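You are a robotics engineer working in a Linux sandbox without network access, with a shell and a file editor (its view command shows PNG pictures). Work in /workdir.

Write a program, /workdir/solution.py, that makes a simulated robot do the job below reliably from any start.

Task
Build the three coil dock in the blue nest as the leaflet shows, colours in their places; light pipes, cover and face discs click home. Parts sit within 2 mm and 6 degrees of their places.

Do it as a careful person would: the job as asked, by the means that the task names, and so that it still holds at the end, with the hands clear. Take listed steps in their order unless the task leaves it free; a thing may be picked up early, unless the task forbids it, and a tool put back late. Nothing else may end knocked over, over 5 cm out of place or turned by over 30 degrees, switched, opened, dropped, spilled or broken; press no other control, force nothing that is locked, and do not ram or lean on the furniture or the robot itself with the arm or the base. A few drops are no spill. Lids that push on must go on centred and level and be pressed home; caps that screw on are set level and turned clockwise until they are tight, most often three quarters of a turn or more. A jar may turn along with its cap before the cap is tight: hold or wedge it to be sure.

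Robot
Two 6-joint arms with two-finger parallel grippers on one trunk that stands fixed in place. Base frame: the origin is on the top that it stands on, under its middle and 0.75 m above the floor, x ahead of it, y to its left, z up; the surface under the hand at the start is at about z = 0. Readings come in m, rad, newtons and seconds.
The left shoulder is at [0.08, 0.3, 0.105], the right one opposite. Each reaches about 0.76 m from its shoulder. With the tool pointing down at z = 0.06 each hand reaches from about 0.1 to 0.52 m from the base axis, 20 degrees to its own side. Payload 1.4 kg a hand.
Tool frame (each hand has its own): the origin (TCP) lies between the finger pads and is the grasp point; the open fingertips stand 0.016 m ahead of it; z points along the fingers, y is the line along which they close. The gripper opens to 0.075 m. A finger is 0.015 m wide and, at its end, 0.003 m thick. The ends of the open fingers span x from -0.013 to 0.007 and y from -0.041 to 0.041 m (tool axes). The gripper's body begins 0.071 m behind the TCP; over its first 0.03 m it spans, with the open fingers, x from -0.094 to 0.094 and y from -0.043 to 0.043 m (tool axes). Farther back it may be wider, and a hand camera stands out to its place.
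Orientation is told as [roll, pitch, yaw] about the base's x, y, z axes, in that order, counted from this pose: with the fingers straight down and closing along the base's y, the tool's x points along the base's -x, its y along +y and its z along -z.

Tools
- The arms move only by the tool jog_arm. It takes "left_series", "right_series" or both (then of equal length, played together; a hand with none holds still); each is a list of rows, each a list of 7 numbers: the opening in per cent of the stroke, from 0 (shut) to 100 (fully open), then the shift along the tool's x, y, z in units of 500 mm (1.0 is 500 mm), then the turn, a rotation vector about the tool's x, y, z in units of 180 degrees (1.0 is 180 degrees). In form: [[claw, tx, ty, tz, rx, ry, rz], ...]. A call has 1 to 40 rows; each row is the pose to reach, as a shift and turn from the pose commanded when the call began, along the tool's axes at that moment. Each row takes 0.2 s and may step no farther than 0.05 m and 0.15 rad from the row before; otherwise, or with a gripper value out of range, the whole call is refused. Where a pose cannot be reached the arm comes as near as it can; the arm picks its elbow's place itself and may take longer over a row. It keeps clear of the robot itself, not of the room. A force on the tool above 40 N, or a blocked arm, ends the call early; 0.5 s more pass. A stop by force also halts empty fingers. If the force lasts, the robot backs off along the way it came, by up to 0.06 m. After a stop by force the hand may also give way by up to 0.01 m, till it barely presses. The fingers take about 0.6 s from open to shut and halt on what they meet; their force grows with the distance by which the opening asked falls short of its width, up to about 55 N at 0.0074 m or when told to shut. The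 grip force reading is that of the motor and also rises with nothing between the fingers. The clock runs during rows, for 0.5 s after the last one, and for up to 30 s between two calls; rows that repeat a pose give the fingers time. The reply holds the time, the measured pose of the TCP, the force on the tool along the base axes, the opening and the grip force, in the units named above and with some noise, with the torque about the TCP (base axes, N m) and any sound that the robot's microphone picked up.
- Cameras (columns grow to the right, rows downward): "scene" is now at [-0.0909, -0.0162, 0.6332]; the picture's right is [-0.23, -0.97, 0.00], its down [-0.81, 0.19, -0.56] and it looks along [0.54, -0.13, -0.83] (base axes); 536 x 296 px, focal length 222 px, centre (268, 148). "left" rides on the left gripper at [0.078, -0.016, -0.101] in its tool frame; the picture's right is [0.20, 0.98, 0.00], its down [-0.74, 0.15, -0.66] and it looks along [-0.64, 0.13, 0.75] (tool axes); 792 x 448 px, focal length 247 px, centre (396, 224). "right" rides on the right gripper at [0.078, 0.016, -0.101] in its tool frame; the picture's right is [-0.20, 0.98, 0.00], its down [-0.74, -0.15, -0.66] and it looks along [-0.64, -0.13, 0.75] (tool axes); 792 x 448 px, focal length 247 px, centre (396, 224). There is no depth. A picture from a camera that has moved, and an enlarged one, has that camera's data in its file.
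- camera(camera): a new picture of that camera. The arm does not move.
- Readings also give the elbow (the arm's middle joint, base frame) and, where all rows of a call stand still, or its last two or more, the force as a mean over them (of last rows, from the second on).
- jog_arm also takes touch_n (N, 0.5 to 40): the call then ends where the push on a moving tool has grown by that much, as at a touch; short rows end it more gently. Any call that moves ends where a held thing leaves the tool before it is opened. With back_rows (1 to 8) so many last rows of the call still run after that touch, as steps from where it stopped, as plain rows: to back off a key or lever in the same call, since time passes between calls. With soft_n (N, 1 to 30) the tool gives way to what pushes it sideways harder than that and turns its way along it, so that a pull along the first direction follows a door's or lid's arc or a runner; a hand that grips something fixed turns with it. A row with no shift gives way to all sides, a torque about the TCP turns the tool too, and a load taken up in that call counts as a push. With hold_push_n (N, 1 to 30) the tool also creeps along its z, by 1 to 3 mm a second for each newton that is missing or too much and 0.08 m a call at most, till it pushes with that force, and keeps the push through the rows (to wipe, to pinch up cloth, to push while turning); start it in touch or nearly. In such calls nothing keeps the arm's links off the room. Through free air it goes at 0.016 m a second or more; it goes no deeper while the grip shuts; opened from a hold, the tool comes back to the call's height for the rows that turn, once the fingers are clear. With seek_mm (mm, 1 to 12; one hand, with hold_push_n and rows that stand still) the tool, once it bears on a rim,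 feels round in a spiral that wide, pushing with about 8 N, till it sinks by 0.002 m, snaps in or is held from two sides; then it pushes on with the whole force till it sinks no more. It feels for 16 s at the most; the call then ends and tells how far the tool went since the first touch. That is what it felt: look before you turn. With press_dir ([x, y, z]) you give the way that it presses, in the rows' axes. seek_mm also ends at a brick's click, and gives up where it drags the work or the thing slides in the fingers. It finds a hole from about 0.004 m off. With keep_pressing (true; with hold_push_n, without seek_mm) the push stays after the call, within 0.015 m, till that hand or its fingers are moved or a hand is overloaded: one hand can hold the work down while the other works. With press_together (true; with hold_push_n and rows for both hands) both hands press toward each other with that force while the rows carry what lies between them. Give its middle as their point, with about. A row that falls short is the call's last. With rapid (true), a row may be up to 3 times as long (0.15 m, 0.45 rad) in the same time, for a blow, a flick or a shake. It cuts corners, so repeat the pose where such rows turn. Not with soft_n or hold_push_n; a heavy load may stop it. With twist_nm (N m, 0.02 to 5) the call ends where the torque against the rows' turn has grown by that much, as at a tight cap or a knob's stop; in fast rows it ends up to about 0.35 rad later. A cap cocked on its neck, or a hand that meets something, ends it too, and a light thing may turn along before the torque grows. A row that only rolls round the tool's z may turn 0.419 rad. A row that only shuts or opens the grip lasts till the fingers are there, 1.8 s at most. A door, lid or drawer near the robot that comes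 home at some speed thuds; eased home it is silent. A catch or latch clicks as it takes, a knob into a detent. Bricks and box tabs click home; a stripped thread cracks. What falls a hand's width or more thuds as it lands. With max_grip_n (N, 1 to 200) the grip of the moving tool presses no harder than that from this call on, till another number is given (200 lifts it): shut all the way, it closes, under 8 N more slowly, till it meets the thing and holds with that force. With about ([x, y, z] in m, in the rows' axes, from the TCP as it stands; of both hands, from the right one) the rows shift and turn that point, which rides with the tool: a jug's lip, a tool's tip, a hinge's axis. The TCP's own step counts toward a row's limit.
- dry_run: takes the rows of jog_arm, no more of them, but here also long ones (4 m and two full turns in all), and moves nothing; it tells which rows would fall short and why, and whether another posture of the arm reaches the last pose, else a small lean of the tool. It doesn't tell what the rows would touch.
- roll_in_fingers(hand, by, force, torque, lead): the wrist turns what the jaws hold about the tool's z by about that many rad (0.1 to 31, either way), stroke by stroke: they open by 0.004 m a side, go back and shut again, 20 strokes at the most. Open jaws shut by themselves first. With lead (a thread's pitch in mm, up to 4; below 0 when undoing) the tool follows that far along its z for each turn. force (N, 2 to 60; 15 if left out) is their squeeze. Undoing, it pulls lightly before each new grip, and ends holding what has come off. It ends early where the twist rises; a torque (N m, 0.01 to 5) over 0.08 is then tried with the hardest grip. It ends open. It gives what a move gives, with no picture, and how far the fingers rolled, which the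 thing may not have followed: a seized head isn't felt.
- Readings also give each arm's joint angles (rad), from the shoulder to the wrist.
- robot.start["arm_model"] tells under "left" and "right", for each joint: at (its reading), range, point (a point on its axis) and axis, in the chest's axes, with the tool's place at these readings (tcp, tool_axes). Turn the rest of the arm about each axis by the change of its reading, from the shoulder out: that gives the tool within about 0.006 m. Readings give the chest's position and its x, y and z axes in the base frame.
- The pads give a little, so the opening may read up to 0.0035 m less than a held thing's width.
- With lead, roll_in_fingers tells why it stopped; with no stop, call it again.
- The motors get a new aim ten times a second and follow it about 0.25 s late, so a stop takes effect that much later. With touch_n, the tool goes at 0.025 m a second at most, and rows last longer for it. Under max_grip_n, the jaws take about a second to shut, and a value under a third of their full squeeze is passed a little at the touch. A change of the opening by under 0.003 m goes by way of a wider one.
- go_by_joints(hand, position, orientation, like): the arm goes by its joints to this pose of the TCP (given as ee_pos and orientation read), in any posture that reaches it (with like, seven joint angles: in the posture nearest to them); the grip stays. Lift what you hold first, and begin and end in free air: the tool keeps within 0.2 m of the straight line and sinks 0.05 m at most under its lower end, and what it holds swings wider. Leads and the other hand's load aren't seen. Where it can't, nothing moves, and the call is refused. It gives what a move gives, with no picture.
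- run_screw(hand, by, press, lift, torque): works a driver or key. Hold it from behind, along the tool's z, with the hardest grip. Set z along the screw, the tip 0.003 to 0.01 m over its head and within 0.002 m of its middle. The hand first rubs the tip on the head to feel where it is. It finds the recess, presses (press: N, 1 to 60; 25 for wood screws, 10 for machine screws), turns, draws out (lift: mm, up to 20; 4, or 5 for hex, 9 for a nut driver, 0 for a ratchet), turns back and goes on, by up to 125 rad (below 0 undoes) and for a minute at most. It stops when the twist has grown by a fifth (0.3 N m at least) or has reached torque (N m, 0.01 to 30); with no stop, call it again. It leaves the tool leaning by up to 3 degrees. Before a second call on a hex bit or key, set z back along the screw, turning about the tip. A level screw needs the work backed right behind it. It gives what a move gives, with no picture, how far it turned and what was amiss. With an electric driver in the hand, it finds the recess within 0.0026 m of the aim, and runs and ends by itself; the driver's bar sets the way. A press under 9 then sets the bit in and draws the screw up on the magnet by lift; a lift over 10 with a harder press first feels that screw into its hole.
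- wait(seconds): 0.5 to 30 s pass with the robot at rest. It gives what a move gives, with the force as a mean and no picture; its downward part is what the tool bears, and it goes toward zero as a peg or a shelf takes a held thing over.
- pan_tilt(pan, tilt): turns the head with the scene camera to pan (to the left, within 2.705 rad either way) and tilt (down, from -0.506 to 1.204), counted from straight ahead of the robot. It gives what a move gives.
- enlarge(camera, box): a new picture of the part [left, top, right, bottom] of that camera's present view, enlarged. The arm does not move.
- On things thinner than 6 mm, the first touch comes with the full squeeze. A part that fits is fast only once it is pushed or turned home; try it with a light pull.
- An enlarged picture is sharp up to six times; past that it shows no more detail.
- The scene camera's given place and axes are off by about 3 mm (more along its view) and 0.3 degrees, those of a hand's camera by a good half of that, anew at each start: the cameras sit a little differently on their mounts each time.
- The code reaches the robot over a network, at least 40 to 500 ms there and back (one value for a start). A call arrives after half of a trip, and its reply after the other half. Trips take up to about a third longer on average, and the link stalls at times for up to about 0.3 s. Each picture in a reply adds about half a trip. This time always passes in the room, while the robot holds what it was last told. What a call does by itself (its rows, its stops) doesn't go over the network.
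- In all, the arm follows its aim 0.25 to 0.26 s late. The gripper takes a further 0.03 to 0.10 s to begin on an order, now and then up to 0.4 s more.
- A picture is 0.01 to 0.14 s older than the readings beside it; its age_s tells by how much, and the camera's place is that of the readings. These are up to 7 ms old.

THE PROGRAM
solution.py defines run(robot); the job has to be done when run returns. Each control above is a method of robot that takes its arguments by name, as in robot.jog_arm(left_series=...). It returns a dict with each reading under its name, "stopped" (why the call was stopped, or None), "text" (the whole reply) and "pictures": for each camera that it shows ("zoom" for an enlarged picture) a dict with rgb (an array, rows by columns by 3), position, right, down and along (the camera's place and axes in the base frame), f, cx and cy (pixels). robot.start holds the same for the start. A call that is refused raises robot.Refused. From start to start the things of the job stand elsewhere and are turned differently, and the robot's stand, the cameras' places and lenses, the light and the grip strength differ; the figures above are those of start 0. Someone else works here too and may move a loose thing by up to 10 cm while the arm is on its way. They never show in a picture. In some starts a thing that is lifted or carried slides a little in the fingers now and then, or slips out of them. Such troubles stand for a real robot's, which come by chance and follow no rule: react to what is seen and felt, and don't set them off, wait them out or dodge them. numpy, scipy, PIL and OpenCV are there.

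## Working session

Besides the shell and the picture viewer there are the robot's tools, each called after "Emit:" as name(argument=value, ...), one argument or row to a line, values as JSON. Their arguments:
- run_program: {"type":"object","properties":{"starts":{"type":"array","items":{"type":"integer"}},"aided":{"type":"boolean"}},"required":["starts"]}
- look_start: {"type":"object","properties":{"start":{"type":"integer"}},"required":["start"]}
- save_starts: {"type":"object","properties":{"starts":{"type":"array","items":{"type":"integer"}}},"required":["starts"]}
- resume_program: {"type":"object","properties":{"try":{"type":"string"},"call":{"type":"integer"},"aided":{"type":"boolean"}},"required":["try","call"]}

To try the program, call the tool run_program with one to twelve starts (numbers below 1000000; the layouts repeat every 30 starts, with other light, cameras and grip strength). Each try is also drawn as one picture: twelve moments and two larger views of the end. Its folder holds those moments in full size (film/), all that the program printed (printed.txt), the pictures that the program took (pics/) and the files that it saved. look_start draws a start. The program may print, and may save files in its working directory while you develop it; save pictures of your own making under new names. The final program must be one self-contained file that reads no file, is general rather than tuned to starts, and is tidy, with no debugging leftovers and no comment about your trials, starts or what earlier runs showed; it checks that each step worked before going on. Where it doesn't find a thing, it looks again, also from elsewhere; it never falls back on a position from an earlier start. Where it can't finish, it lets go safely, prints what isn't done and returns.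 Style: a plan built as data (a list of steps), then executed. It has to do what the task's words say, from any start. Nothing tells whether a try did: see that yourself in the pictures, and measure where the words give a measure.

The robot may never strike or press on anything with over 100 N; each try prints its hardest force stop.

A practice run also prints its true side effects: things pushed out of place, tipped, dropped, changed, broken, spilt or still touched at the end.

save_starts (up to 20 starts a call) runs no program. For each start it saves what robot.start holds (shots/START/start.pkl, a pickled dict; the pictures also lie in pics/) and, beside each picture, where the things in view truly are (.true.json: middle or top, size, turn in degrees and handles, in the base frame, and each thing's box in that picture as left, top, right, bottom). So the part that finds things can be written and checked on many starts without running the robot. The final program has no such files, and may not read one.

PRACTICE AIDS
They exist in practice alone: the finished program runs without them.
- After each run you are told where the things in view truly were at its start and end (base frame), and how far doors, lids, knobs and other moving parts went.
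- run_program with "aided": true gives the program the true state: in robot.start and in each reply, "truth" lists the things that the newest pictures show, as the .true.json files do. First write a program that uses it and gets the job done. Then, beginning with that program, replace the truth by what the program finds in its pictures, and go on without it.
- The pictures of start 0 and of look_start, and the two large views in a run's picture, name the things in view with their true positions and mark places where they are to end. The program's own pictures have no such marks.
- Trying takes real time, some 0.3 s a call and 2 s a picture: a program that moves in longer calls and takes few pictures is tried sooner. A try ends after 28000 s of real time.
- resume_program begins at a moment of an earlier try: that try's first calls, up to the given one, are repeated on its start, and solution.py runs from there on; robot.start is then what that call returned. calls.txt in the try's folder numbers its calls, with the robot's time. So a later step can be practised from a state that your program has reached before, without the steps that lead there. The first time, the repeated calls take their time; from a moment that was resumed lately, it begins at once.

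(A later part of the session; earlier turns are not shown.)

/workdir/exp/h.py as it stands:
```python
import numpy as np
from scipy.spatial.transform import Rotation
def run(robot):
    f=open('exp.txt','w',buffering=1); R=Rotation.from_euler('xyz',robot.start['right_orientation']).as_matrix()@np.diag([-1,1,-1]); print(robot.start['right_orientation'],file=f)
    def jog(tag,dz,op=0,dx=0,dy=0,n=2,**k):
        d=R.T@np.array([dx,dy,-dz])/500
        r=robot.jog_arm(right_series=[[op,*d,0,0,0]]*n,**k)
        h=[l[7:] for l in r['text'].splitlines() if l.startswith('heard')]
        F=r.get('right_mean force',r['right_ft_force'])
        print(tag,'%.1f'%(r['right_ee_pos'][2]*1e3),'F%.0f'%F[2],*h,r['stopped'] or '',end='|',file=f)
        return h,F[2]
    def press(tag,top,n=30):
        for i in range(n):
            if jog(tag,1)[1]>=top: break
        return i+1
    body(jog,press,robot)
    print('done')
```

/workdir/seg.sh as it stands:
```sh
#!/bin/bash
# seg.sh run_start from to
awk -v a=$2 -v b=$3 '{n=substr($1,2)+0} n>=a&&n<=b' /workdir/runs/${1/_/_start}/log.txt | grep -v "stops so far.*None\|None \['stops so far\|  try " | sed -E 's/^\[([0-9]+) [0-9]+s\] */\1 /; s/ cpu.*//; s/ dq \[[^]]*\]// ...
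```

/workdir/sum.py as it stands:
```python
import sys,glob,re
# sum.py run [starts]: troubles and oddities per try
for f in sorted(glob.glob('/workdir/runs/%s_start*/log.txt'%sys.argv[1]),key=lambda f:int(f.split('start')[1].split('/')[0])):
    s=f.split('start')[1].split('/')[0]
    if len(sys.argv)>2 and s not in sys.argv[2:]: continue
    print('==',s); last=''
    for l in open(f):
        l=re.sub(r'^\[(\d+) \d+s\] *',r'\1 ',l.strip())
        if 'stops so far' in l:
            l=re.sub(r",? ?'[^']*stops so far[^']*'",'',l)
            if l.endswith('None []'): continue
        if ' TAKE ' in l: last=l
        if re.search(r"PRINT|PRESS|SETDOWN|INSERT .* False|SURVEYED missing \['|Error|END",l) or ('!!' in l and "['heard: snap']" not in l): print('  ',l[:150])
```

Emit:
run_program(
  starts=[274,275,276,277,281,282,284,286,291,295],
)

```text
start 274: the program ran to its end; ended at 1490 s after 650 calls; force stops 0; side effects: none; picture: runs/041_start274/film.png
truly, at the start (base frame, m): dock floor middle [0.155, 0.459, 0.025], turned 177.0 degrees; green circuit board middle [0.335, 0.555, 0.018], turned -90.0 degrees; small fan middle [0.432, -0.134, 0.007], turned -80.0 degrees; finned heat sink middle [0.427, 0.043, 0.005], turned 161.0 degrees; ferrite disc middle [0.237, -0.005, 0.016], turned -90.0 degrees; blue rimmed coil middle [0.313, -0.08, 0.017], turned -90.0 degrees; finned heat sink middle [0.461, -0.027, 0.005], turned -107.0 degrees; ferrite disc middle [0.237, -0.08, 0.016], turned -91.0 degrees; yellow rimmed coil middle [0.313, -0.155, 0.017], turned -90.0 degrees; finned heat sink middle [0.421, -0.234, 0.005], turned 81.0 degrees; ferrite disc middle [0.237, -0.155, 0.016], turned -90.0 degrees; red rimmed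 coil middle [0.313, -0.005, 0.017], turned -90.0 degrees; light pipe middle [0.437, 0.243, 0.012], turned 27.0 degrees; light pipe middle [0.288, 0.393, 0.012], turned -35.0 degrees; light pipe middle [0.478, 0.182, 0.012], turned 97.0 degrees; white dock cover middle [0.433, 0.551, 0.017], turned -94.0 degrees
truly, at the end (base frame, m): dock floor middle [0.3, 0.23, 0.026], turned -90.0 degrees; green circuit board middle [0.3, 0.231, 0.026], turned -90.0 degrees; small fan middle [0.299, 0.345, 0.03], turned 0.0 degrees; blue rimmed coil middle [0.299, 0.303, 0.038], turned 13.0 degrees; ferrite disc middle [0.299, 0.228, 0.035], turned 12.0 degrees; yellow rimmed coil middle [0.299, 0.229, 0.038], turned -100.0 degrees; ferrite disc middle [0.299, 0.155, 0.035], turned 166.0 degrees; red rimmed coil middle [0.299, 0.154, 0.038], turned -74.0 degrees; light pipe middle [0.299, 0.266, 0.036], turned 103.0 degrees; light pipe middle [0.3, 0.118, 0.036], turned -155.0 degrees; light pipe middle [0.3, 0.192, 0.036], turned -171.0 degrees; white dock cover middle [0.3, 0.23, 0.031], turned -90.0 degrees; black face disc middle [0.299, 0.302, 0.048], turned -156.0 degrees; grey face disc middle [0.3, 0.228, 0.048], turned -56.0 degrees; pink face disc middle [0.3, 0.154, 0.048], turned -22.0 degrees
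Trouble: the heat sink is not where it was seen.
All parts are fitted.

start 275: the program ran to its end; ended at 1333 s after 596 calls; force stops 0; side effects: none; picture: runs/041_start275/film.png
truly, at the start (base frame, m): dock floor middle [0.268, 0.015, 0.029], turned -77.0 degrees; green circuit board middle [0.335, 0.305, 0.018], turned -90.0 degrees; small fan middle [0.583, -0.339, 0.007], turned -19.0 degrees; finned heat sink middle [0.449, -0.143, 0.005], turned 4.0 degrees; ferrite disc middle [0.237, -0.255, 0.016], turned -90.0 degrees; blue rimmed coil middle [0.313, -0.33, 0.017], turned -90.0 degrees; finned heat sink middle [0.159, -0.474, 0.005], turned 110.0 degrees; ferrite disc middle [0.237, -0.33, 0.016], turned -90.0 degrees; yellow rimmed coil middle [0.313, -0.405, 0.017], turned -90.0 degrees; finned heat sink middle [0.377, -0.517, 0.005], turned -119.0 degrees; red rimmed coil middle [0.313, -0.255, 0.017], turned -90.0 degrees; light pipe middle [0.397, 0.049, 0.012], turned -31.0 degrees; light pipe middle [0.424, 0.107, 0.012], turned -158.0 degrees; white dock cover middle [0.468, 0.319, 0.017], turned -95.0 degrees; black face disc middle [0.131, -0.231, 0.005], turned -93.0 degrees; grey face disc middle [0.466, -0.309, 0.005], turned 11.0 degrees
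truly, at the end (base frame, m): dock floor middle [0.3, -0.02, 0.026], turned -90.0 degrees; green circuit board middle [0.301, -0.02, 0.026], turned -90.0 degrees; ferrite disc middle [0.301, -0.023, 0.035], turned 15.0 degrees; blue rimmed coil middle [0.301, 0.052, 0.038], turned 47.0 degrees; yellow rimmed coil middle [0.301, -0.023, 0.038], turned -15.0 degrees; ferrite disc middle [0.301, -0.097, 0.035], turned -30.0 degrees; red rimmed coil middle [0.301, -0.096, 0.038], turned -62.0 degrees; light pipe middle [0.301, -0.133, 0.036], turned 41.0 degrees; light pipe middle [0.301, -0.059, 0.036], turned -60.0 degrees; light pipe middle [0.301, 0.015, 0.036], turned -5.0 degrees; white dock cover middle [0.3, -0.02, 0.031], turned -90.0 degrees; black face disc middle [0.3, 0.052, 0.048], turned 147.0 degrees; grey face disc middle [0.3, -0.022, 0.048], turned -136.0 degrees; pink face disc middle [0.3, -0.096, 0.048], turned -105.0 degrees
Trouble: the grey face disc is not where it was seen.
All parts are fitted.

start 276: the program ran to its end; ended at 1781 s after 769 calls; force stops 0; side effects: none; picture: runs/041_start276/film.png
truly, at the start (base frame, m): dock floor middle [0.236, 0.26, 0.024], turned 134.0 degrees; green circuit board middle [0.335, 0.555, 0.018], turned -90.0 degrees; small fan middle [0.476, 0.011, 0.007], turned 162.0 degrees; finned heat sink middle [0.178, 0.206, 0.005], turned -70.0 degrees; ferrite disc middle [0.237, -0.005, 0.016], turned -90.0 degrees; blue rimmed coil middle [0.313, -0.08, 0.017], turned -90.0 degrees; finned heat sink middle [0.079, 0.155, 0.005], turned 169.0 degrees; ferrite disc middle [0.237, -0.08, 0.016], turned -90.0 degrees; yellow rimmed coil middle [0.313, -0.155, 0.017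], turned -90.0 degrees; finned heat sink middle [0.124, 0.026, 0.005], turned -1.0 degrees; ferrite disc middle [0.237, -0.156, 0.016], turned -85.0 degrees; red rimmed coil middle [0.313, -0.005, 0.017], turned -90.0 degrees; light pipe middle [0.415, 0.03, 0.012], turned -80.0 degrees; light pipe middle [0.391, -0.07, 0.012], turned -147.0 degrees; light pipe middle [0.555, 0.008, 0.012], turned 8.0 degrees; white dock cover middle [0.459, 0.573, 0.017], turned -88.0 degrees
truly, at the end (base frame, m): dock floor middle [0.3, 0.23, 0.026], turned -90.0 degrees; green circuit board middle [0.3, 0.23, 0.026], turned -90.0 degrees; small fan middle [0.3, 0.344, 0.03], turned 180.0 degrees; ferrite disc middle [0.299, 0.154, 0.035], turned -96.0 degrees; blue rimmed coil middle [0.3, 0.302, 0.038], turned 14.0 degrees; yellow rimmed coil middle [0.3, 0.228, 0.038], turned -105.0 degrees; ferrite disc middle [0.3, 0.228, 0.035], turned 169.0 degrees; red rimmed coil middle [0.299, 0.154, 0.038], turned -74.0 degrees; light pipe middle [0.3, 0.265, 0.036], turned 56.0 degrees; light pipe middle [0.3, 0.191, 0.036], turned 108.0 degrees; light pipe middle [0.3, 0.117, 0.036], turned 116.0 degrees; white dock cover middle [0.3, 0.23, 0.031], turned -90.0 degrees; black face disc middle [0.3, 0.302, 0.048], turned 134.0 degrees; grey face disc middle [0.3, 0.228, 0.048], turned -131.0 degrees; pink face disc middle [0.3, 0.154, 0.048], turned 180.0 degrees
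Trouble: the floor is not where it was seen.
Trouble: the ferrite does not go in.
Trouble: the left arm was stopped: stopped in row 30 (left hand): the held thing left the tool; the commanded pose is now the measured one.
Trouble: no grey face disc lay where an arm could take it.
All parts are fitted.

start 277: the program ran to its end; ended at 1295 s after 596 calls; force stops 0; side effects: none; picture: runs/041_start277/film.png
truly, at the start (base frame, m): dock floor middle [0.22, 0.379, 0.027], turned 97.0 degrees; green circuit board middle [0.333, 0.554, 0.018], turned -89.0 degrees; small fan middle [0.157, -0.22, 0.007], turned 27.0 degrees; finned heat sink middle [0.539, -0.028, 0.005], turned -88.0 degrees; ferrite disc middle [0.237, -0.005, 0.016], turned -90.0 degrees; blue rimmed coil middle [0.313, -0.08, 0.017], turned -90.0 degrees; finned heat sink middle [0.451, 0.328, 0.005], turned 111.0 degrees; ferrite disc middle [0.237, -0.08, 0.016], turned -90.0 degrees; yellow rimmed coil middle [0.313, -0.155, 0.017], turned -90.0 degrees; finned heat sink middle [0.414, -0.088, 0.005], turned 134.0 degrees; ferrite disc middle [0.237, -0.155, 0.016], turned -90.0 degrees; red rimmed coil middle [0.313, -0.005, 0.017], turned -90.0 degrees; light pipe middle [0.441, 0.205, 0.012], turned 24.0 degrees; light pipe middle [0.443, 0.088, 0.012], turned -176.0 degrees; white dock cover middle [0.447, 0.554, 0.017], turned 97.0 degrees; black face disc middle [0.287, -0.293, 0.005], turned -13.0 degrees
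truly, at the end (base frame, m): dock floor middle [0.3, 0.23, 0.026], turned -90.0 degrees; green circuit board middle [0.3, 0.23, 0.026], turned -90.0 degrees; small fan middle [0.301, 0.344, 0.03], turned -90.0 degrees; blue rimmed coil middle [0.3, 0.302, 0.038], turned 135.0 degrees; ferrite disc middle [0.3, 0.228, 0.035], turned 11.0 degrees; yellow rimmed coil middle [0.3, 0.228, 0.038], turned 76.0 degrees; ferrite disc middle [0.299, 0.154, 0.035], turned 156.0 degrees; red rimmed coil middle [0.3, 0.154, 0.038], turned -74.0 degrees; light pipe middle [0.3, 0.265, 0.036], turned 91.0 degrees; light pipe middle [0.3, 0.191, 0.036], turned 100.0 degrees; light pipe middle [0.299, 0.117, 0.036], turned -89.0 degrees; white dock cover middle [0.3, 0.23, 0.031], turned -90.0 degrees; black face disc middle [0.3, 0.302, 0.048], turned -59.0 degrees; grey face disc middle [0.3, 0.228, 0.048], turned 179.0 degrees; pink face disc middle [0.3, 0.154, 0.048], turned -57.0 degrees
Trouble: the fingers do not get down beside the fan.
All parts are fitted.

start 281: the program ran to its end; ended at 1291 s after 599 calls; force stops 0; side effects: none; picture: runs/041_start281/film.png
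truly, at the start (base frame, m): dock floor middle [0.188, 0.158, 0.024], turned 109.0 degrees; green circuit board middle [0.325, 0.256, 0.018], turned -86.0 degrees; small fan middle [0.199, -0.61, 0.007], turned -57.0 degrees; finned heat sink middle [0.573, -0.341, 0.005], turned -70.0 degrees; ferrite disc middle [0.237, -0.305, 0.016], turned -90.0 degrees; blue rimmed coil middle [0.313, -0.38, 0.017], turned -90.0 degrees; finned heat sink middle [0.38, -0.523, 0.005], turned -172.0 degrees; ferrite disc middle [0.237, -0.38, 0.016], turned -90.0 degrees; yellow rimmed coil middle [0.313, -0.455, 0.017], turned -90.0 degrees; finned heat sink middle [0.317, -0.517, 0.005], turned 140.0 degrees; ferrite disc middle [0.237, -0.455, 0.016], turned -90.0 degrees; red rimmed coil middle [0.313, -0.305, 0.017], turned -90.0 degrees; light pipe middle [0.399, -0.244, 0.012], turned -44.0 degrees; light pipe middle [0.377, -0.145, 0.012], turned 62.0 degrees; light pipe middle [0.458, -0.084, 0.012], turned -180.0 degrees; white dock cover middle [0.565, 0.313, 0.017], turned -115.0 degrees
truly, at the end (base frame, m): dock floor middle [0.3, -0.07, 0.026], turned -90.0 degrees; green circuit board middle [0.301, -0.071, 0.026], turned -90.0 degrees; light pipe middle [0.301, -0.11, 0.036], turned 77.0 degrees; light pipe middle [0.3, -0.184, 0.036], turned 75.0 degrees; white dock cover middle [0.3, -0.07, 0.031], turned -90.0 degrees; black face disc middle [0.3, 0.002, 0.048], turned 137.0 degrees; grey face disc middle [0.3, -0.072, 0.048], turned -86.0 degrees; pink face disc middle [0.3, -0.146, 0.048], turned -158.0 degrees
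Trouble: no ferrite lay where an arm could take it.
Trouble: no ferrite lay where an arm could take it.
All parts are fitted.

start 282: the program ran to its end; ended at 1248 s after 644 calls; force stops 0; side effects: none; picture: runs/041_start282/film.png
truly, at the start (base frame, m): dock floor middle [0.226, 0.643, 0.03], turned 78.0 degrees; green circuit board middle [0.335, 0.555, 0.018], turned -90.0 degrees; small fan middle [0.074, -0.149, 0.007], turned -103.0 degrees; finned heat sink middle [0.497, -0.033, 0.005], turned -95.0 degrees; ferrite disc middle [0.237, -0.005, 0.016], turned -90.0 degrees; blue rimmed coil middle [0.313, -0.08, 0.017], turned -90.0 degrees; finned heat sink middle [0.289, -0.264, 0.005], turned 2.0 degrees; ferrite disc middle [0.237, -0.08, 0.016], turned -90.0 degrees; yellow rimmed coil middle [0.313, -0.155, 0.017], turned -90.0 degrees; finned heat sink middle [0.095, 0.059, 0.005], turned 94.0 degrees; ferrite disc middle [0.237, -0.155, 0.016], turned -90.0 degrees; red rimmed coil middle [0.313, -0.005, 0.017], turned -90.0 degrees; light pipe middle [0.405, 0.287, 0.012], turned -153.0 degrees; white dock cover middle [0.496, 0.642, 0.017], turned -95.0 degrees; black face disc middle [0.451, 0.114, 0.005], turned 32.0 degrees; grey face disc middle [0.587, -0.066, 0.005], turned 70.0 degrees
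truly, at the end (base frame, m): dock floor middle [0.3, 0.23, 0.026], turned -90.0 degrees; green circuit board middle [0.3, 0.23, 0.026], turned -90.0 degrees; ferrite disc middle [0.3, 0.302, 0.035], turned 45.0 degrees; blue rimmed coil middle [0.3, 0.302, 0.038], turned 134.0 degrees; ferrite disc middle [0.299, 0.228, 0.035], turned 11.0 degrees; yellow rimmed coil middle [0.299, 0.228, 0.038], turned 134.0 degrees; ferrite disc middle [0.299, 0.154, 0.035], turned 165.0 degrees; red rimmed coil middle [0.3, 0.154, 0.038], turned -75.0 degrees; light pipe middle [0.299, 0.117, 0.036], turned 96.0 degrees; light pipe middle [0.299, 0.191, 0.036], turned 176.0 degrees; light pipe middle [0.3, 0.265, 0.036], turned -72.0 degrees; white dock cover middle [0.3, 0.23, 0.031], turned -90.0 degrees; black face disc middle [0.3, 0.302, 0.048], turned -118.0 degrees; grey face disc middle [0.3, 0.228, 0.048], turned 146.0 degrees; pink face disc middle [0.299, 0.154, 0.048], turned -130.0 degrees
All parts are fitted.

start 284: the program ran to its end; ended at 1301 s after 610 calls; force stops 0; side effects: none; picture: runs/041_start284/film.png
truly, at the start (base frame, m): dock floor middle [0.167, 0.013, 0.016], turned -69.0 degrees; green circuit board middle [0.321, 0.155, 0.018], turned -95.0 degrees; small fan middle [0.401, -0.416, 0.007], turned -56.0 degrees; finned heat sink middle [0.205, -0.678, 0.005], turned 40.0 degrees; ferrite disc middle [0.237, -0.405, 0.016], turned -90.0 degrees; blue rimmed coil middle [0.313, -0.48, 0.017], turned -90.0 degrees; finned heat sink middle [0.56, -0.51, 0.005], turned -8.0 degrees; ferrite disc middle [0.237, -0.48, 0.016], turned -90.0 degrees; yellow rimmed coil middle [0.313, -0.555, 0.017], turned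 -90.0 degrees; finned heat sink middle [0.089, -0.465, 0.005], turned 61.0 degrees; ferrite disc middle [0.237, -0.555, 0.016], turned -90.0 degrees; red rimmed coil middle [0.313, -0.405, 0.017], turned -90.0 degrees; light pipe middle [0.397, -0.209, 0.012], turned 123.0 degrees; light pipe middle [0.414, 0.084, 0.012], turned 168.0 degrees; light pipe middle [0.481, -0.441, 0.012], turned -50.0 degrees; white dock cover middle [0.548, 0.228, 0.017], turned -23.0 degrees
truly, at the end (base frame, m): dock floor middle [0.3, -0.17, 0.026], turned -90.0 degrees; green circuit board middle [0.301, -0.17, 0.026], turned -90.0 degrees; light pipe middle [0.301, -0.283, 0.036], turned -56.0 degrees; light pipe middle [0.301, -0.209, 0.036], turned -124.0 degrees; white dock cover middle [0.3, -0.17, 0.031], turned -90.0 degrees; black face disc middle [0.3, -0.098, 0.048], turned -94.0 degrees; grey face disc middle [0.3, -0.172, 0.048], turned -152.0 degrees; pink face disc middle [0.3, -0.246, 0.048], turned 109.0 degrees
All parts are fitted.

start 286: the program ran to its end; ended at 1563 s after 751 calls; force stops 0; side effects: none; picture: runs/041_start286/film.png
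truly, at the start (base frame, m): dock floor middle [0.236, 0.488, 0.03], turned 80.0 degrees; green circuit board middle [0.335, 0.455, 0.018], turned -90.0 degrees; small fan middle [0.142, -0.178, 0.007], turned 6.0 degrees; finned heat sink middle [0.434, -0.185, 0.005], turned 62.0 degrees; ferrite disc middle [0.237, -0.105, 0.016], turned -90.0 degrees; blue rimmed coil middle [0.313, -0.18, 0.017], turned -90.0 degrees; finned heat sink middle [0.369, -0.359, 0.005], turned -80.0 degrees; ferrite disc middle [0.237, -0.18, 0.016], turned -90.0 degrees; yellow rimmed coil middle [0.313, -0.255, 0.017], turned -90.0 degrees; finned heat sink middle [0.438, 0.075, 0.005], turned -160.0 degrees; ferrite disc middle [0.237, -0.255, 0.016], turned -90.0 degrees; red rimmed coil middle [0.313, -0.105, 0.017], turned -90.0 degrees; white dock cover middle [0.622, 0.414, 0.017], turned -114.0 degrees; black face disc middle [0.451, -0.396, 0.005], turned 62.0 degrees; grey face disc middle [0.151, 0.023, 0.005], turned 73.0 degrees; pink face disc middle [0.415, 0.198, 0.005], turned 118.0 degrees
truly, at the end (base frame, m): dock floor middle [0.3, 0.13, 0.026], turned -90.0 degrees; green circuit board middle [0.299, 0.13, 0.026], turned -90.0 degrees; small fan middle [0.299, 0.244, 0.03], turned 0.0 degrees; ferrite disc middle [0.299, 0.202, 0.035], turned -2.0 degrees; blue rimmed coil middle [0.299, 0.202, 0.038], turned -97.0 degrees; ferrite disc middle [0.299, 0.129, 0.035], turned 153.0 degrees; yellow rimmed coil middle [0.299, 0.128, 0.038], turned 74.0 degrees; ferrite disc middle [0.299, 0.054, 0.035], turned 60.0 degrees; red rimmed coil middle [0.299, 0.054, 0.038], turned 45.0 degrees; light pipe middle [0.299, 0.017, 0.036], turned 120.0 degrees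; light pipe middle [0.299, 0.091, 0.036], turned 146.0 degrees; light pipe middle [0.299, 0.165, 0.036], turned -90.0 degrees; white dock cover middle [0.3, 0.13, 0.031], turned -90.0 degrees; black face disc middle [0.299, 0.202, 0.048], turned 32.0 degrees; grey face disc middle [0.3, 0.128, 0.048], turned 58.0 degrees; pink face disc middle [0.3, 0.054, 0.048], turned 23.0 degrees
Trouble: the left arm was stopped: stopped in row 7 (left hand): the held thing left the tool; the commanded pose is now the measured one.
Trouble: the light pipe is not where it was seen.
Trouble: the left arm was stopped: stopped in row 22 (left hand): the held thing left the tool; the commanded pose is now the measured one.
Trouble: the left arm was stopped: stopped in row 12 (left hand): the held thing left the tool; the commanded pose is now the measured one.
All parts are fitted.

start 291: the program ran to its end; ended at 1115 s after 582 calls; force stops 0; side effects: none; picture: runs/041_start291/film.png
truly, at the start (base frame, m): dock floor middle [0.203, 0.147, 0.025], turned 4.0 degrees; green circuit board middle [0.335, 0.355, 0.018], turned -90.0 degrees; small fan middle [0.158, -0.271, 0.007], turned -121.0 degrees; finned heat sink middle [0.122, 0.049, 0.005], turned 75.0 degrees; ferrite disc middle [0.237, -0.205, 0.016], turned -90.0 degrees; blue rimmed coil middle [0.313, -0.28, 0.017], turned -90.0 degrees; finned heat sink middle [0.469, -0.076, 0.005], turned 131.0 degrees; ferrite disc middle [0.237, -0.28, 0.016], turned -90.0 degrees; yellow rimmed coil middle [0.313, -0.355, 0.017], turned -90.0 degrees; finned heat sink middle [0.478, -0.487, 0.005], turned -164.0 degrees; ferrite disc middle [0.237, -0.355, 0.016], turned -90.0 degrees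; red rimmed coil middle [0.313, -0.205, 0.017], turned -90.0 degrees; light pipe middle [0.399, 0.114, 0.012], turned 154.0 degrees; light pipe middle [0.484, 0.012, 0.012], turned -92.0 degrees; white dock cover middle [0.475, 0.461, 0.017], turned 81.0 degrees; black face disc middle [0.166, -0.193, 0.005], turned 86.0 degrees
truly, at the end (base frame, m): dock floor middle [0.3, 0.03, 0.026], turned -90.0 degrees; green circuit board middle [0.3, 0.03, 0.026], turned -90.0 degrees; ferrite disc middle [0.3, 0.102, 0.035], turned -133.0 degrees; blue rimmed coil middle [0.3, 0.102, 0.038], turned -150.0 degrees; ferrite disc middle [0.3, 0.028, 0.035], turned 77.0 degrees; yellow rimmed coil middle [0.3, 0.028, 0.038], turned -15.0 degrees; finned heat sink middle [0.3, 0.029, 0.029], turned -85.0 degrees; ferrite disc middle [0.301, -0.046, 0.035], turned 30.0 degrees; red rimmed coil middle [0.301, -0.046, 0.038], turned -63.0 degrees; light pipe middle [0.3, 0.065, 0.036], turned 113.0 degrees; light pipe middle [0.3, -0.009, 0.036], turned -130.0 degrees; light pipe middle [0.301, -0.083, 0.036], turned -106.0 degrees; white dock cover middle [0.3, 0.03, 0.031], turned -90.0 degrees; black face disc middle [0.3, 0.102, 0.048], turned -34.0 degrees; grey face disc middle [0.3, 0.028, 0.048], turned -68.0 degrees; pink face disc middle [0.3, -0.046, 0.048], turned -9.0 degrees
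Trouble: the fingers did not close on the fan.
All parts are fitted.

start 295: the program ran to its end; ended at 1156 s after 550 calls; force stops 0; side effects: none; picture: runs/041_start295/film.png
truly, at the start (base frame, m): dock floor middle [0.149, 0.027, 0.016], turned -95.0 degrees; green circuit board middle [0.335, 0.155, 0.018], turned -90.0 degrees; small fan middle [0.147, -0.417, 0.007], turned 0.0 degrees; finned heat sink middle [0.216, -0.229, 0.005], turned 84.0 degrees; ferrite disc middle [0.237, -0.405, 0.016], turned -90.0 degrees; blue rimmed coil middle [0.313, -0.48, 0.017], turned -90.0 degrees; finned heat sink middle [0.186, -0.32, 0.005], turned 87.0 degrees; ferrite disc middle [0.237, -0.48, 0.016], turned -90.0 degrees; yellow rimmed coil middle [0.313, -0.555, 0.017], turned -90.0 degrees; finned heat sink middle [0.417, -0.426, 0.005], turned -37.0 degrees; ferrite disc middle [0.237, -0.555, 0.016], turned -90.0 degrees; red rimmed coil middle [0.313, -0.405, 0.017], turned -90.0 degrees; light pipe middle [0.487, -0.249, 0.012], turned -112.0 degrees; white dock cover middle [0.554, 0.18, 0.017], turned -3.0 degrees; black face disc middle [0.367, -0.616, 0.005], turned 180.0 degrees; grey face disc middle [0.418, -0.344, 0.005], turned 179.0 degrees
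truly, at the end (base frame, m): dock floor middle [0.3, -0.17, 0.026], turned -90.0 degrees; green circuit board middle [0.299, -0.17, 0.026], turned -90.0 degrees; light pipe middle [0.299, -0.283, 0.036], turned 142.0 degrees; light pipe middle [0.299, -0.209, 0.036], turned 82.0 degrees; white dock cover middle [0.3, -0.17, 0.031], turned -90.0 degrees; black face disc middle [0.299, -0.098, 0.048], turned -151.0 degrees; grey face disc middle [0.3, -0.172, 0.048], turned -91.0 degrees; pink face disc middle [0.3, -0.246, 0.048], turned -176.0 degrees
All parts are fitted.
```

```bash
cd /workdir; python sum.py 041 | cut -c1-140
```

```text
== 274
   115 SETDOWN
   251 PRINT Trouble: the heat sink is not where it was seen.
   525 SETDOWN
   558 !! jog_arm None ['heard: pop']
   561 PRESS black face disc -72 0
   608 SETDOWN
   642 PRESS pink face disc 76 0
   650 PRINT All parts are fitted.
   650 END cpu 143
== 275
   498 SETDOWN
   538 PRINT Trouble: the grey face disc is not where it was seen.
   596 PRINT All parts are fitted.
   596 END cpu 140
== 276
   35 PRINT Trouble: the floor is not where it was seen.
   223 SETDOWN
   362 INSERT ferrite False  clicks 3/3 r(0.3 -0.3 0.0) t(-1.5 -1.1 6.1)
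   372 INSERT ferrite False [1.  0.4] clicks 3/3 r(-3.0 -2.0 -0.1) t(-1.3 0.2 5.8)
   372 PRINT Trouble: the ferrite does not go in.
   374 SETDOWN
   596 SETDOWN
   643 !! jog_arm stopped in row 30 (left hand): the held thing left the tool; the commanded pose is now the measured one ['stopped in row 3
   643 PRINT Trouble: the left arm was stopped: stopped in row 30 (left hand): the held thing left the tool; the commanded pose is now the m
   694 PRINT Trouble: no grey face disc lay where an arm could take it.
   769 PRINT All parts are fitted.
   769 END cpu 480
== 277
   105 PRINT Trouble: the fingers do not get down beside the fan.
   119 SETDOWN
   425 INSERT yellow coil False  clicks 3/3 r(-0.1 0.1 0.0) t(-1.7 -0.2 2.1)
   497 SETDOWN
   596 PRINT All parts are fitted.
   596 END cpu 125
== 281
   337 PRINT Trouble: no ferrite lay where an arm could take it.
   340 PRINT Trouble: no ferrite lay where an arm could take it.
   485 SETDOWN
   599 PRINT All parts are fitted.
   599 END cpu 130
== 282
   483 SETDOWN
   550 PRESS black face disc -72 0
   569 SETDOWN
   634 PRESS pink face disc 76 0
   644 PRINT All parts are fitted.
   644 END cpu 133
== 284
   458 SETDOWN
   497 INSERT cover False  clicks 3/4 r(-0.3 0.3 0.2) t(0.2 -2.4 9.4)
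   526 SETDOWN
   610 PRINT All parts are fitted.
   610 END cpu 127
== 286
   80 !! jog_arm stopped in row 7 (left hand): the held thing left the tool; the commanded pose is now the measured one ['stopped in row 7 (
   80 PRINT Trouble: the left arm was stopped: stopped in row 7 (left hand): the held thing left the tool; the commanded pose is now the mea
   143 INSERT board False  clicks 0/0 r(2.2 -7.9 -2.6) t(-0.4 -3.3 18.9)
   188 PRINT Trouble: the light pipe is not where it was seen.
   489 !! jog_arm stopped in row 22 (left hand): the held thing left the tool; the commanded pose is now the measured one ['stopped in row 2
   489 PRINT Trouble: the left arm was stopped: stopped in row 22 (left hand): the held thing left the tool; the commanded pose is now the m
   603 SETDOWN
   620 !! jog_arm stopped in row 12 (left hand): the held thing left the tool; the commanded pose is now the measured one ['stopped in row 1
   620 PRINT Trouble: the left arm was stopped: stopped in row 12 (left hand): the held thing left the tool; the commanded pose is now the m
   672 SETDOWN
   751 PRINT All parts are fitted.
   751 END cpu 222
== 291
   105 PRINT Trouble: the fingers did not close on the fan.
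   531 PRESS black face disc -72 0
   582 PRINT All parts are fitted.
   582 END cpu 124
== 295
   436 SETDOWN
   550 PRINT All parts are fitted.
   550 END cpu 106
```

```bash
cd /workdir && ./seg.sh 041_281 325 372 170 | grep -v " move \|nest OK"; echo; ./seg.sh 041_276 636 745 170 | grep -v " move \|nest OK\|nest FAIL"; echo; ./seg.sh 041_291 94 120 190
```

```text
326 see#191 right ferrite HELD OK 0.91 n=49 r(-0.7 -0.3 0.0) t(0.2 -0.1 0.5)
328 see#193 right ferrite HELD OK 0.92 n=48 r(-0.3 -0.2 0.0) t(0.1 -0.1 0.4)
328 INSERT ferrite True clicks 3/3 r(-0.0 0.1 0.0) t(-0.5 0.6 0.3)
329 grip right 52.0 -> 52.7 N 0.0
332 see#195 right ferrite OK 0.92 0.92 n=56 r(1.1 0.4 0.0) t(0.0 -0.5 0.1)
332 CHECK ferrite r(0.8 0.3 -0.0) t(-0.0 -0.3 0.4)
337 see#196 left ferrite OK 0.77 0.80 n=33 r(1.0 0.4 0.4) t(-19.4 -2.6 10.3)
337 PRINT Trouble: no ferrite lay where an arm could take it.
340 see#197 left ferrite OK 0.73 0.39 n=30 r(0.6 -0.2 0.2) t(-1.9 2.1 0.2)
340 PRINT Trouble: no ferrite lay where an arm could take it.
355 SCAN 3 scene 10
355 see#199 scene ferrite OK 0.95 n=52 r(0.8 1.0 -0.0) t(2.1 -4.2 -1.9)
367 SCAN 4 scene 10
367 SURVEYED missing []
367 things [('leaflet', 0.5, -0.06), ('nest', 0.29, -0.07), ('yellow ', 0.31, -0.46), ('grey fa', 0.11, -0.08), ('blue co', 0.31, -0.38), ('pink fa', 0.44, -0.32), ('red 
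367 TAKE ferrite [0.232, -0.453, 0.014] tilt 1 to [0.293, -0.145, 0.034] right grip 0 cost 0.2 pitch -0 yaw -45 -> 60
369 see#201 right ferrite OK 0.96 n=65 r(-1.4 0.1 -0.2) t(-1.3 -1.4 1.4)
371 see#202 right ferrite OK 0.96 n=65 r(-0.8 -0.0 -0.1) t(-0.6 -0.5 0.3)

637 see#361 left grey face disc OK 0.84 n=133 r(0.3 0.2 0.0) t(-0.4 0.7 -1.0)
639 see#362 left grey face disc OK 0.87 n=132 r(0.2 0.2 0.1) t(-0.4 0.6 -0.3)
640 grip left 0.0 -> 50.4 N 17.1
642 see#363 left grey face disc HELD OK 0.81 0.81 n=111 r(-0.1 0.1 0.0) t(-0.1 -0.1 -0.6)
643 !! jog_arm stopped in row 30 (left hand): the held thing left the tool; the commanded pose is now the measured one ['stopped in row 30 (left hand): the held thing lef
643 PRINT Trouble: the left arm was stopped: stopped in row 30 (left hand): the held thing left the tool; the commanded pose is now the measured one.
645 grip left 57.0 -> 57.4 N 0.0
650 see#365 left grey face disc FAIL 0.24 0.39 n=78 r(-13.4 0.2 0.0) t(3.5 -0.4 -3.0)
651 see#366 left grey face disc FAIL 0.25 0.43 n=58 r(-7.8 5.1 0.0) t(3.1 -1.3 -4.1)
651 CHECK grey face disc r(0.0 0.0 0.0) t(-0.0 -0.0 0.0)
658 SCAN 7 left 6
669 SCAN 8 scene 8
679 SCAN 9 scene 8
686 SCAN 10 left 6
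692 SCAN 11 left 5
692 see#372 left grey face disc OK 0.88 n=78 r(-0.3 -11.5 0.0) t(4.5 -0.1 -4.6)
692 SURVEYED missing []
692 things [('leaflet', 0.52, 0.26), ('nest', 0.3, 0.22), ('pink fa', 0.43, 0.18), ('grey fa', 0.53, 0.3)]
694 see#373 left grey face disc OK 0.81 0.88 n=84 r(3.2 0.2 0.1) t(1.4 1.6 0.8)
694 PRINT Trouble: no grey face disc lay where an arm could take it.
706 SCAN 12 scene 8
716 SCAN 13 scene 8
723 SCAN 14 left 6
723 see#377 left grey face disc OK 0.89 n=72 r(-4.9 5.5 0.0) t(0.7 -4.8 -3.7)
723 SURVEYED missing []
723 TAKE grey face disc [0.355, 0.234, 0.005] tilt 18 to [0.299, 0.223, 0.04] left grip 0 cost 1.4 pitch 8 yaw -2 -> 90
725 see#378 left grey face disc OK 0.87 n=105 r(0.8 0.0 -0.0) t(-0.4 1.8 -0.1)
727 see#379 left grey face disc OK 0.87 n=106 r(-0.1 0.0 -0.1) t(-0.5 -0.1 -0.1)
729 see#380 left grey face disc OK 0.85 n=101 r(-0.1 0.1 -0.0) t(-0.2 0.0 -0.4)
731 grip left 0.0 -> 50.7 N 16.6
733 see#381 left grey face disc HELD OK 0.79 0.79 n=112 r(0.1 -0.4 0.0) t(0.2 -0.2 0.0)
735 see#383 left grey face disc HELD OK 0.85 n=112 r(-0.3 -0.1 0.0) t(0.0 -0.2 -0.1)
737 see#385 left grey face disc HELD OK 0.86 n=112 r(0.1 0.0 -0.0) t(-0.0 -0.0 -0.1)
739 see#387 left grey face disc HELD OK 0.85 0.75 n=112 r(0.2 0.0 -0.0) t(-0.0 0.0 -0.1)
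740 !! jog_arm None ['heard: snap']
740 INSERT grey face disc True clicks 6/6 r(-0.1 -0.0 -0.0) t(-0.1 -0.0 0.3)
741 grip left 60.0 -> 59.9 N 0.0
744 see#389 left grey face disc OK 0.88 0.75 n=110 r(0.1 -0.3 -0.0) t(0.2 -0.4 0.1)
744 CHECK grey face disc r(0.1 -0.3 0.0) t(0.1 -0.2 0.3)
744 TAKE pink face disc [0.429, 0.18, 0.0] tilt 0 to [0.299, 0.149, 0.04] left grip 0 cost 1.2 pitch -0 yaw 0 -> -90

94 see#57 right nest OK 0.89 n=744 r(-2.8 -0.9 -3.2) t(14.6 -3.1 -5.8)
95 move right n=24 at [ 170.3 -253.3 48.4] err [-0.2 -2. -0. ] F [0. 0. 0.] w 56.1
96 see#58 right fan OK 0.85 0.89 n=106 r(-1.0 0.8 1.1) t(0.9 -5.7 2.5)
97 move right n=5 at [ 167.5 -259.9 34.4] err [-0.4 0.7 -0.5] F [-0. -1. 1.] w 35.6
98 see#59 right fan OK 0.80 n=120 r(0.1 0.6 1.3) t(-0.0 -0.5 1.5)
99 move right n=5 at [ 164.8 -266.9 28.2] err [ 0.2 -0.4 2.4] F [ 0. 9. 15.] w 35.7
100 see#60 right fan OK 0.81 n=97 r(-0.3 -0.3 0.4) t(-2.2 0.3 2.1)
101 move right n=2 at [ 166.4 -266.2 27.7] err [1.9 0.4 1.8] F [ 2. 6. 15.] w 35.8
102 move right n=2 at [ 166.4 -266.3 27.9] err [1.9 0.3 1.9] F [ 2. 6. 14.] w 35.8
103 move right n=2 at [ 166.3 -266.5 27.7] err [1.8 0.1 1.8] F [ 2. 8. 17.] w 35.7
104 grip right 0.0 -> 0.9 N 13.5
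105 grip right 36.0 -> 35.4 N 0.1
105 PRINT Trouble: the fingers did not close on the fan.
107 move right n=10 at [ 171.1 -248.3 53. ] err [-0.4 0.4 0.1] F [-1. -0. 0.] w 36.1
107 TAKE fan [0.163, -0.269, -0.0] tilt 0 to [0.2, 0.04, 0.0] right grip 0 cost 7.2 pitch -30 yaw -31 -> 150
109 move right n=55 at [ 176.4 -277.4 48.5] err [-0.3 -0.2 -2.2] F [-0. -0. -0.] w 56.2
110 see#61 right fan OK 0.91 n=92 r(1.7 -0.1 -0.4) t(0.8 -24.4 1.3)
110 TAKE fan [0.181, -0.281, 0.0] tilt 1 to [0.298, 0.149, 0.024] right grip 0 cost 2.6 pitch -8 yaw 59 -> -179
111 move right n=35 at [ 182.3 -280.4 52.9] err [ 1.5 1.7 -0.1] F [-0. 0. 0.] w 56.2
112 see#62 right fan OK 0.92 n=106 r(0.2 0.3 0.1) t(-1.4 -1.5 -0.4)
113 move right n=7 at [ 182. -285. 34.5] err [-0.7 -2.1 -1.4] F [-0. 0. 1.] w 36.1
114 see#63 right fan OK 0.93 n=106 r(0.3 0.1 0.1) t(0.1 -0.0 -0.6)
115 move right n=4 at [ 183.6 -281.7 23.4] err [ 0.8 1.2 -0.9] F [ 0. -1. 0.] w 36.1
116 see#64 right fan OK 0.93 n=106 r(0.2 0.1 0.1) t(0.5 0.0 -0.6)
117 move right n=2 at [ 181.5 -284. 24.6] err [-1.3 -1.1 0.4] F [-0. 1. 1.] w 36.1
118 grip right 0.0 -> 24.8 N 32.2
119 move right n=9 at [ 182.1 -283.5 54.5] err [1. 0.1 1.4] F [-1. 0. -0.] w 24.8
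120 see#65 right fan HELD OK 0.93 n=75 r(0.7 -0.4 0.4) t(-0.5 0.1 -0.0)
```

```bash
cd /workdir && cat build.sh && ./build.sh && wc -l solution.py && diff -rq src /tmp/src_041; grep -n "open(\|pickle\|np.load\|imread\|truth\|LOG\|hook\|debug" solution.py | head -20; awk 'length>120' solution.py | wc -l; python -m pyflakes solution.py 2>&1 | head
```

```text
#!/bin/bash
# build.sh [hook ...]  -> solution.py
cd /workdir; cat src/*.py > solution.py; for h in "$@"; do cat hooks/$h.py >> solution.py; done; python -m py_compile solution.py && wc -l solution.py
2411 solution.py
2411 solution.py
0
python3.13: No module named pyflakes
```

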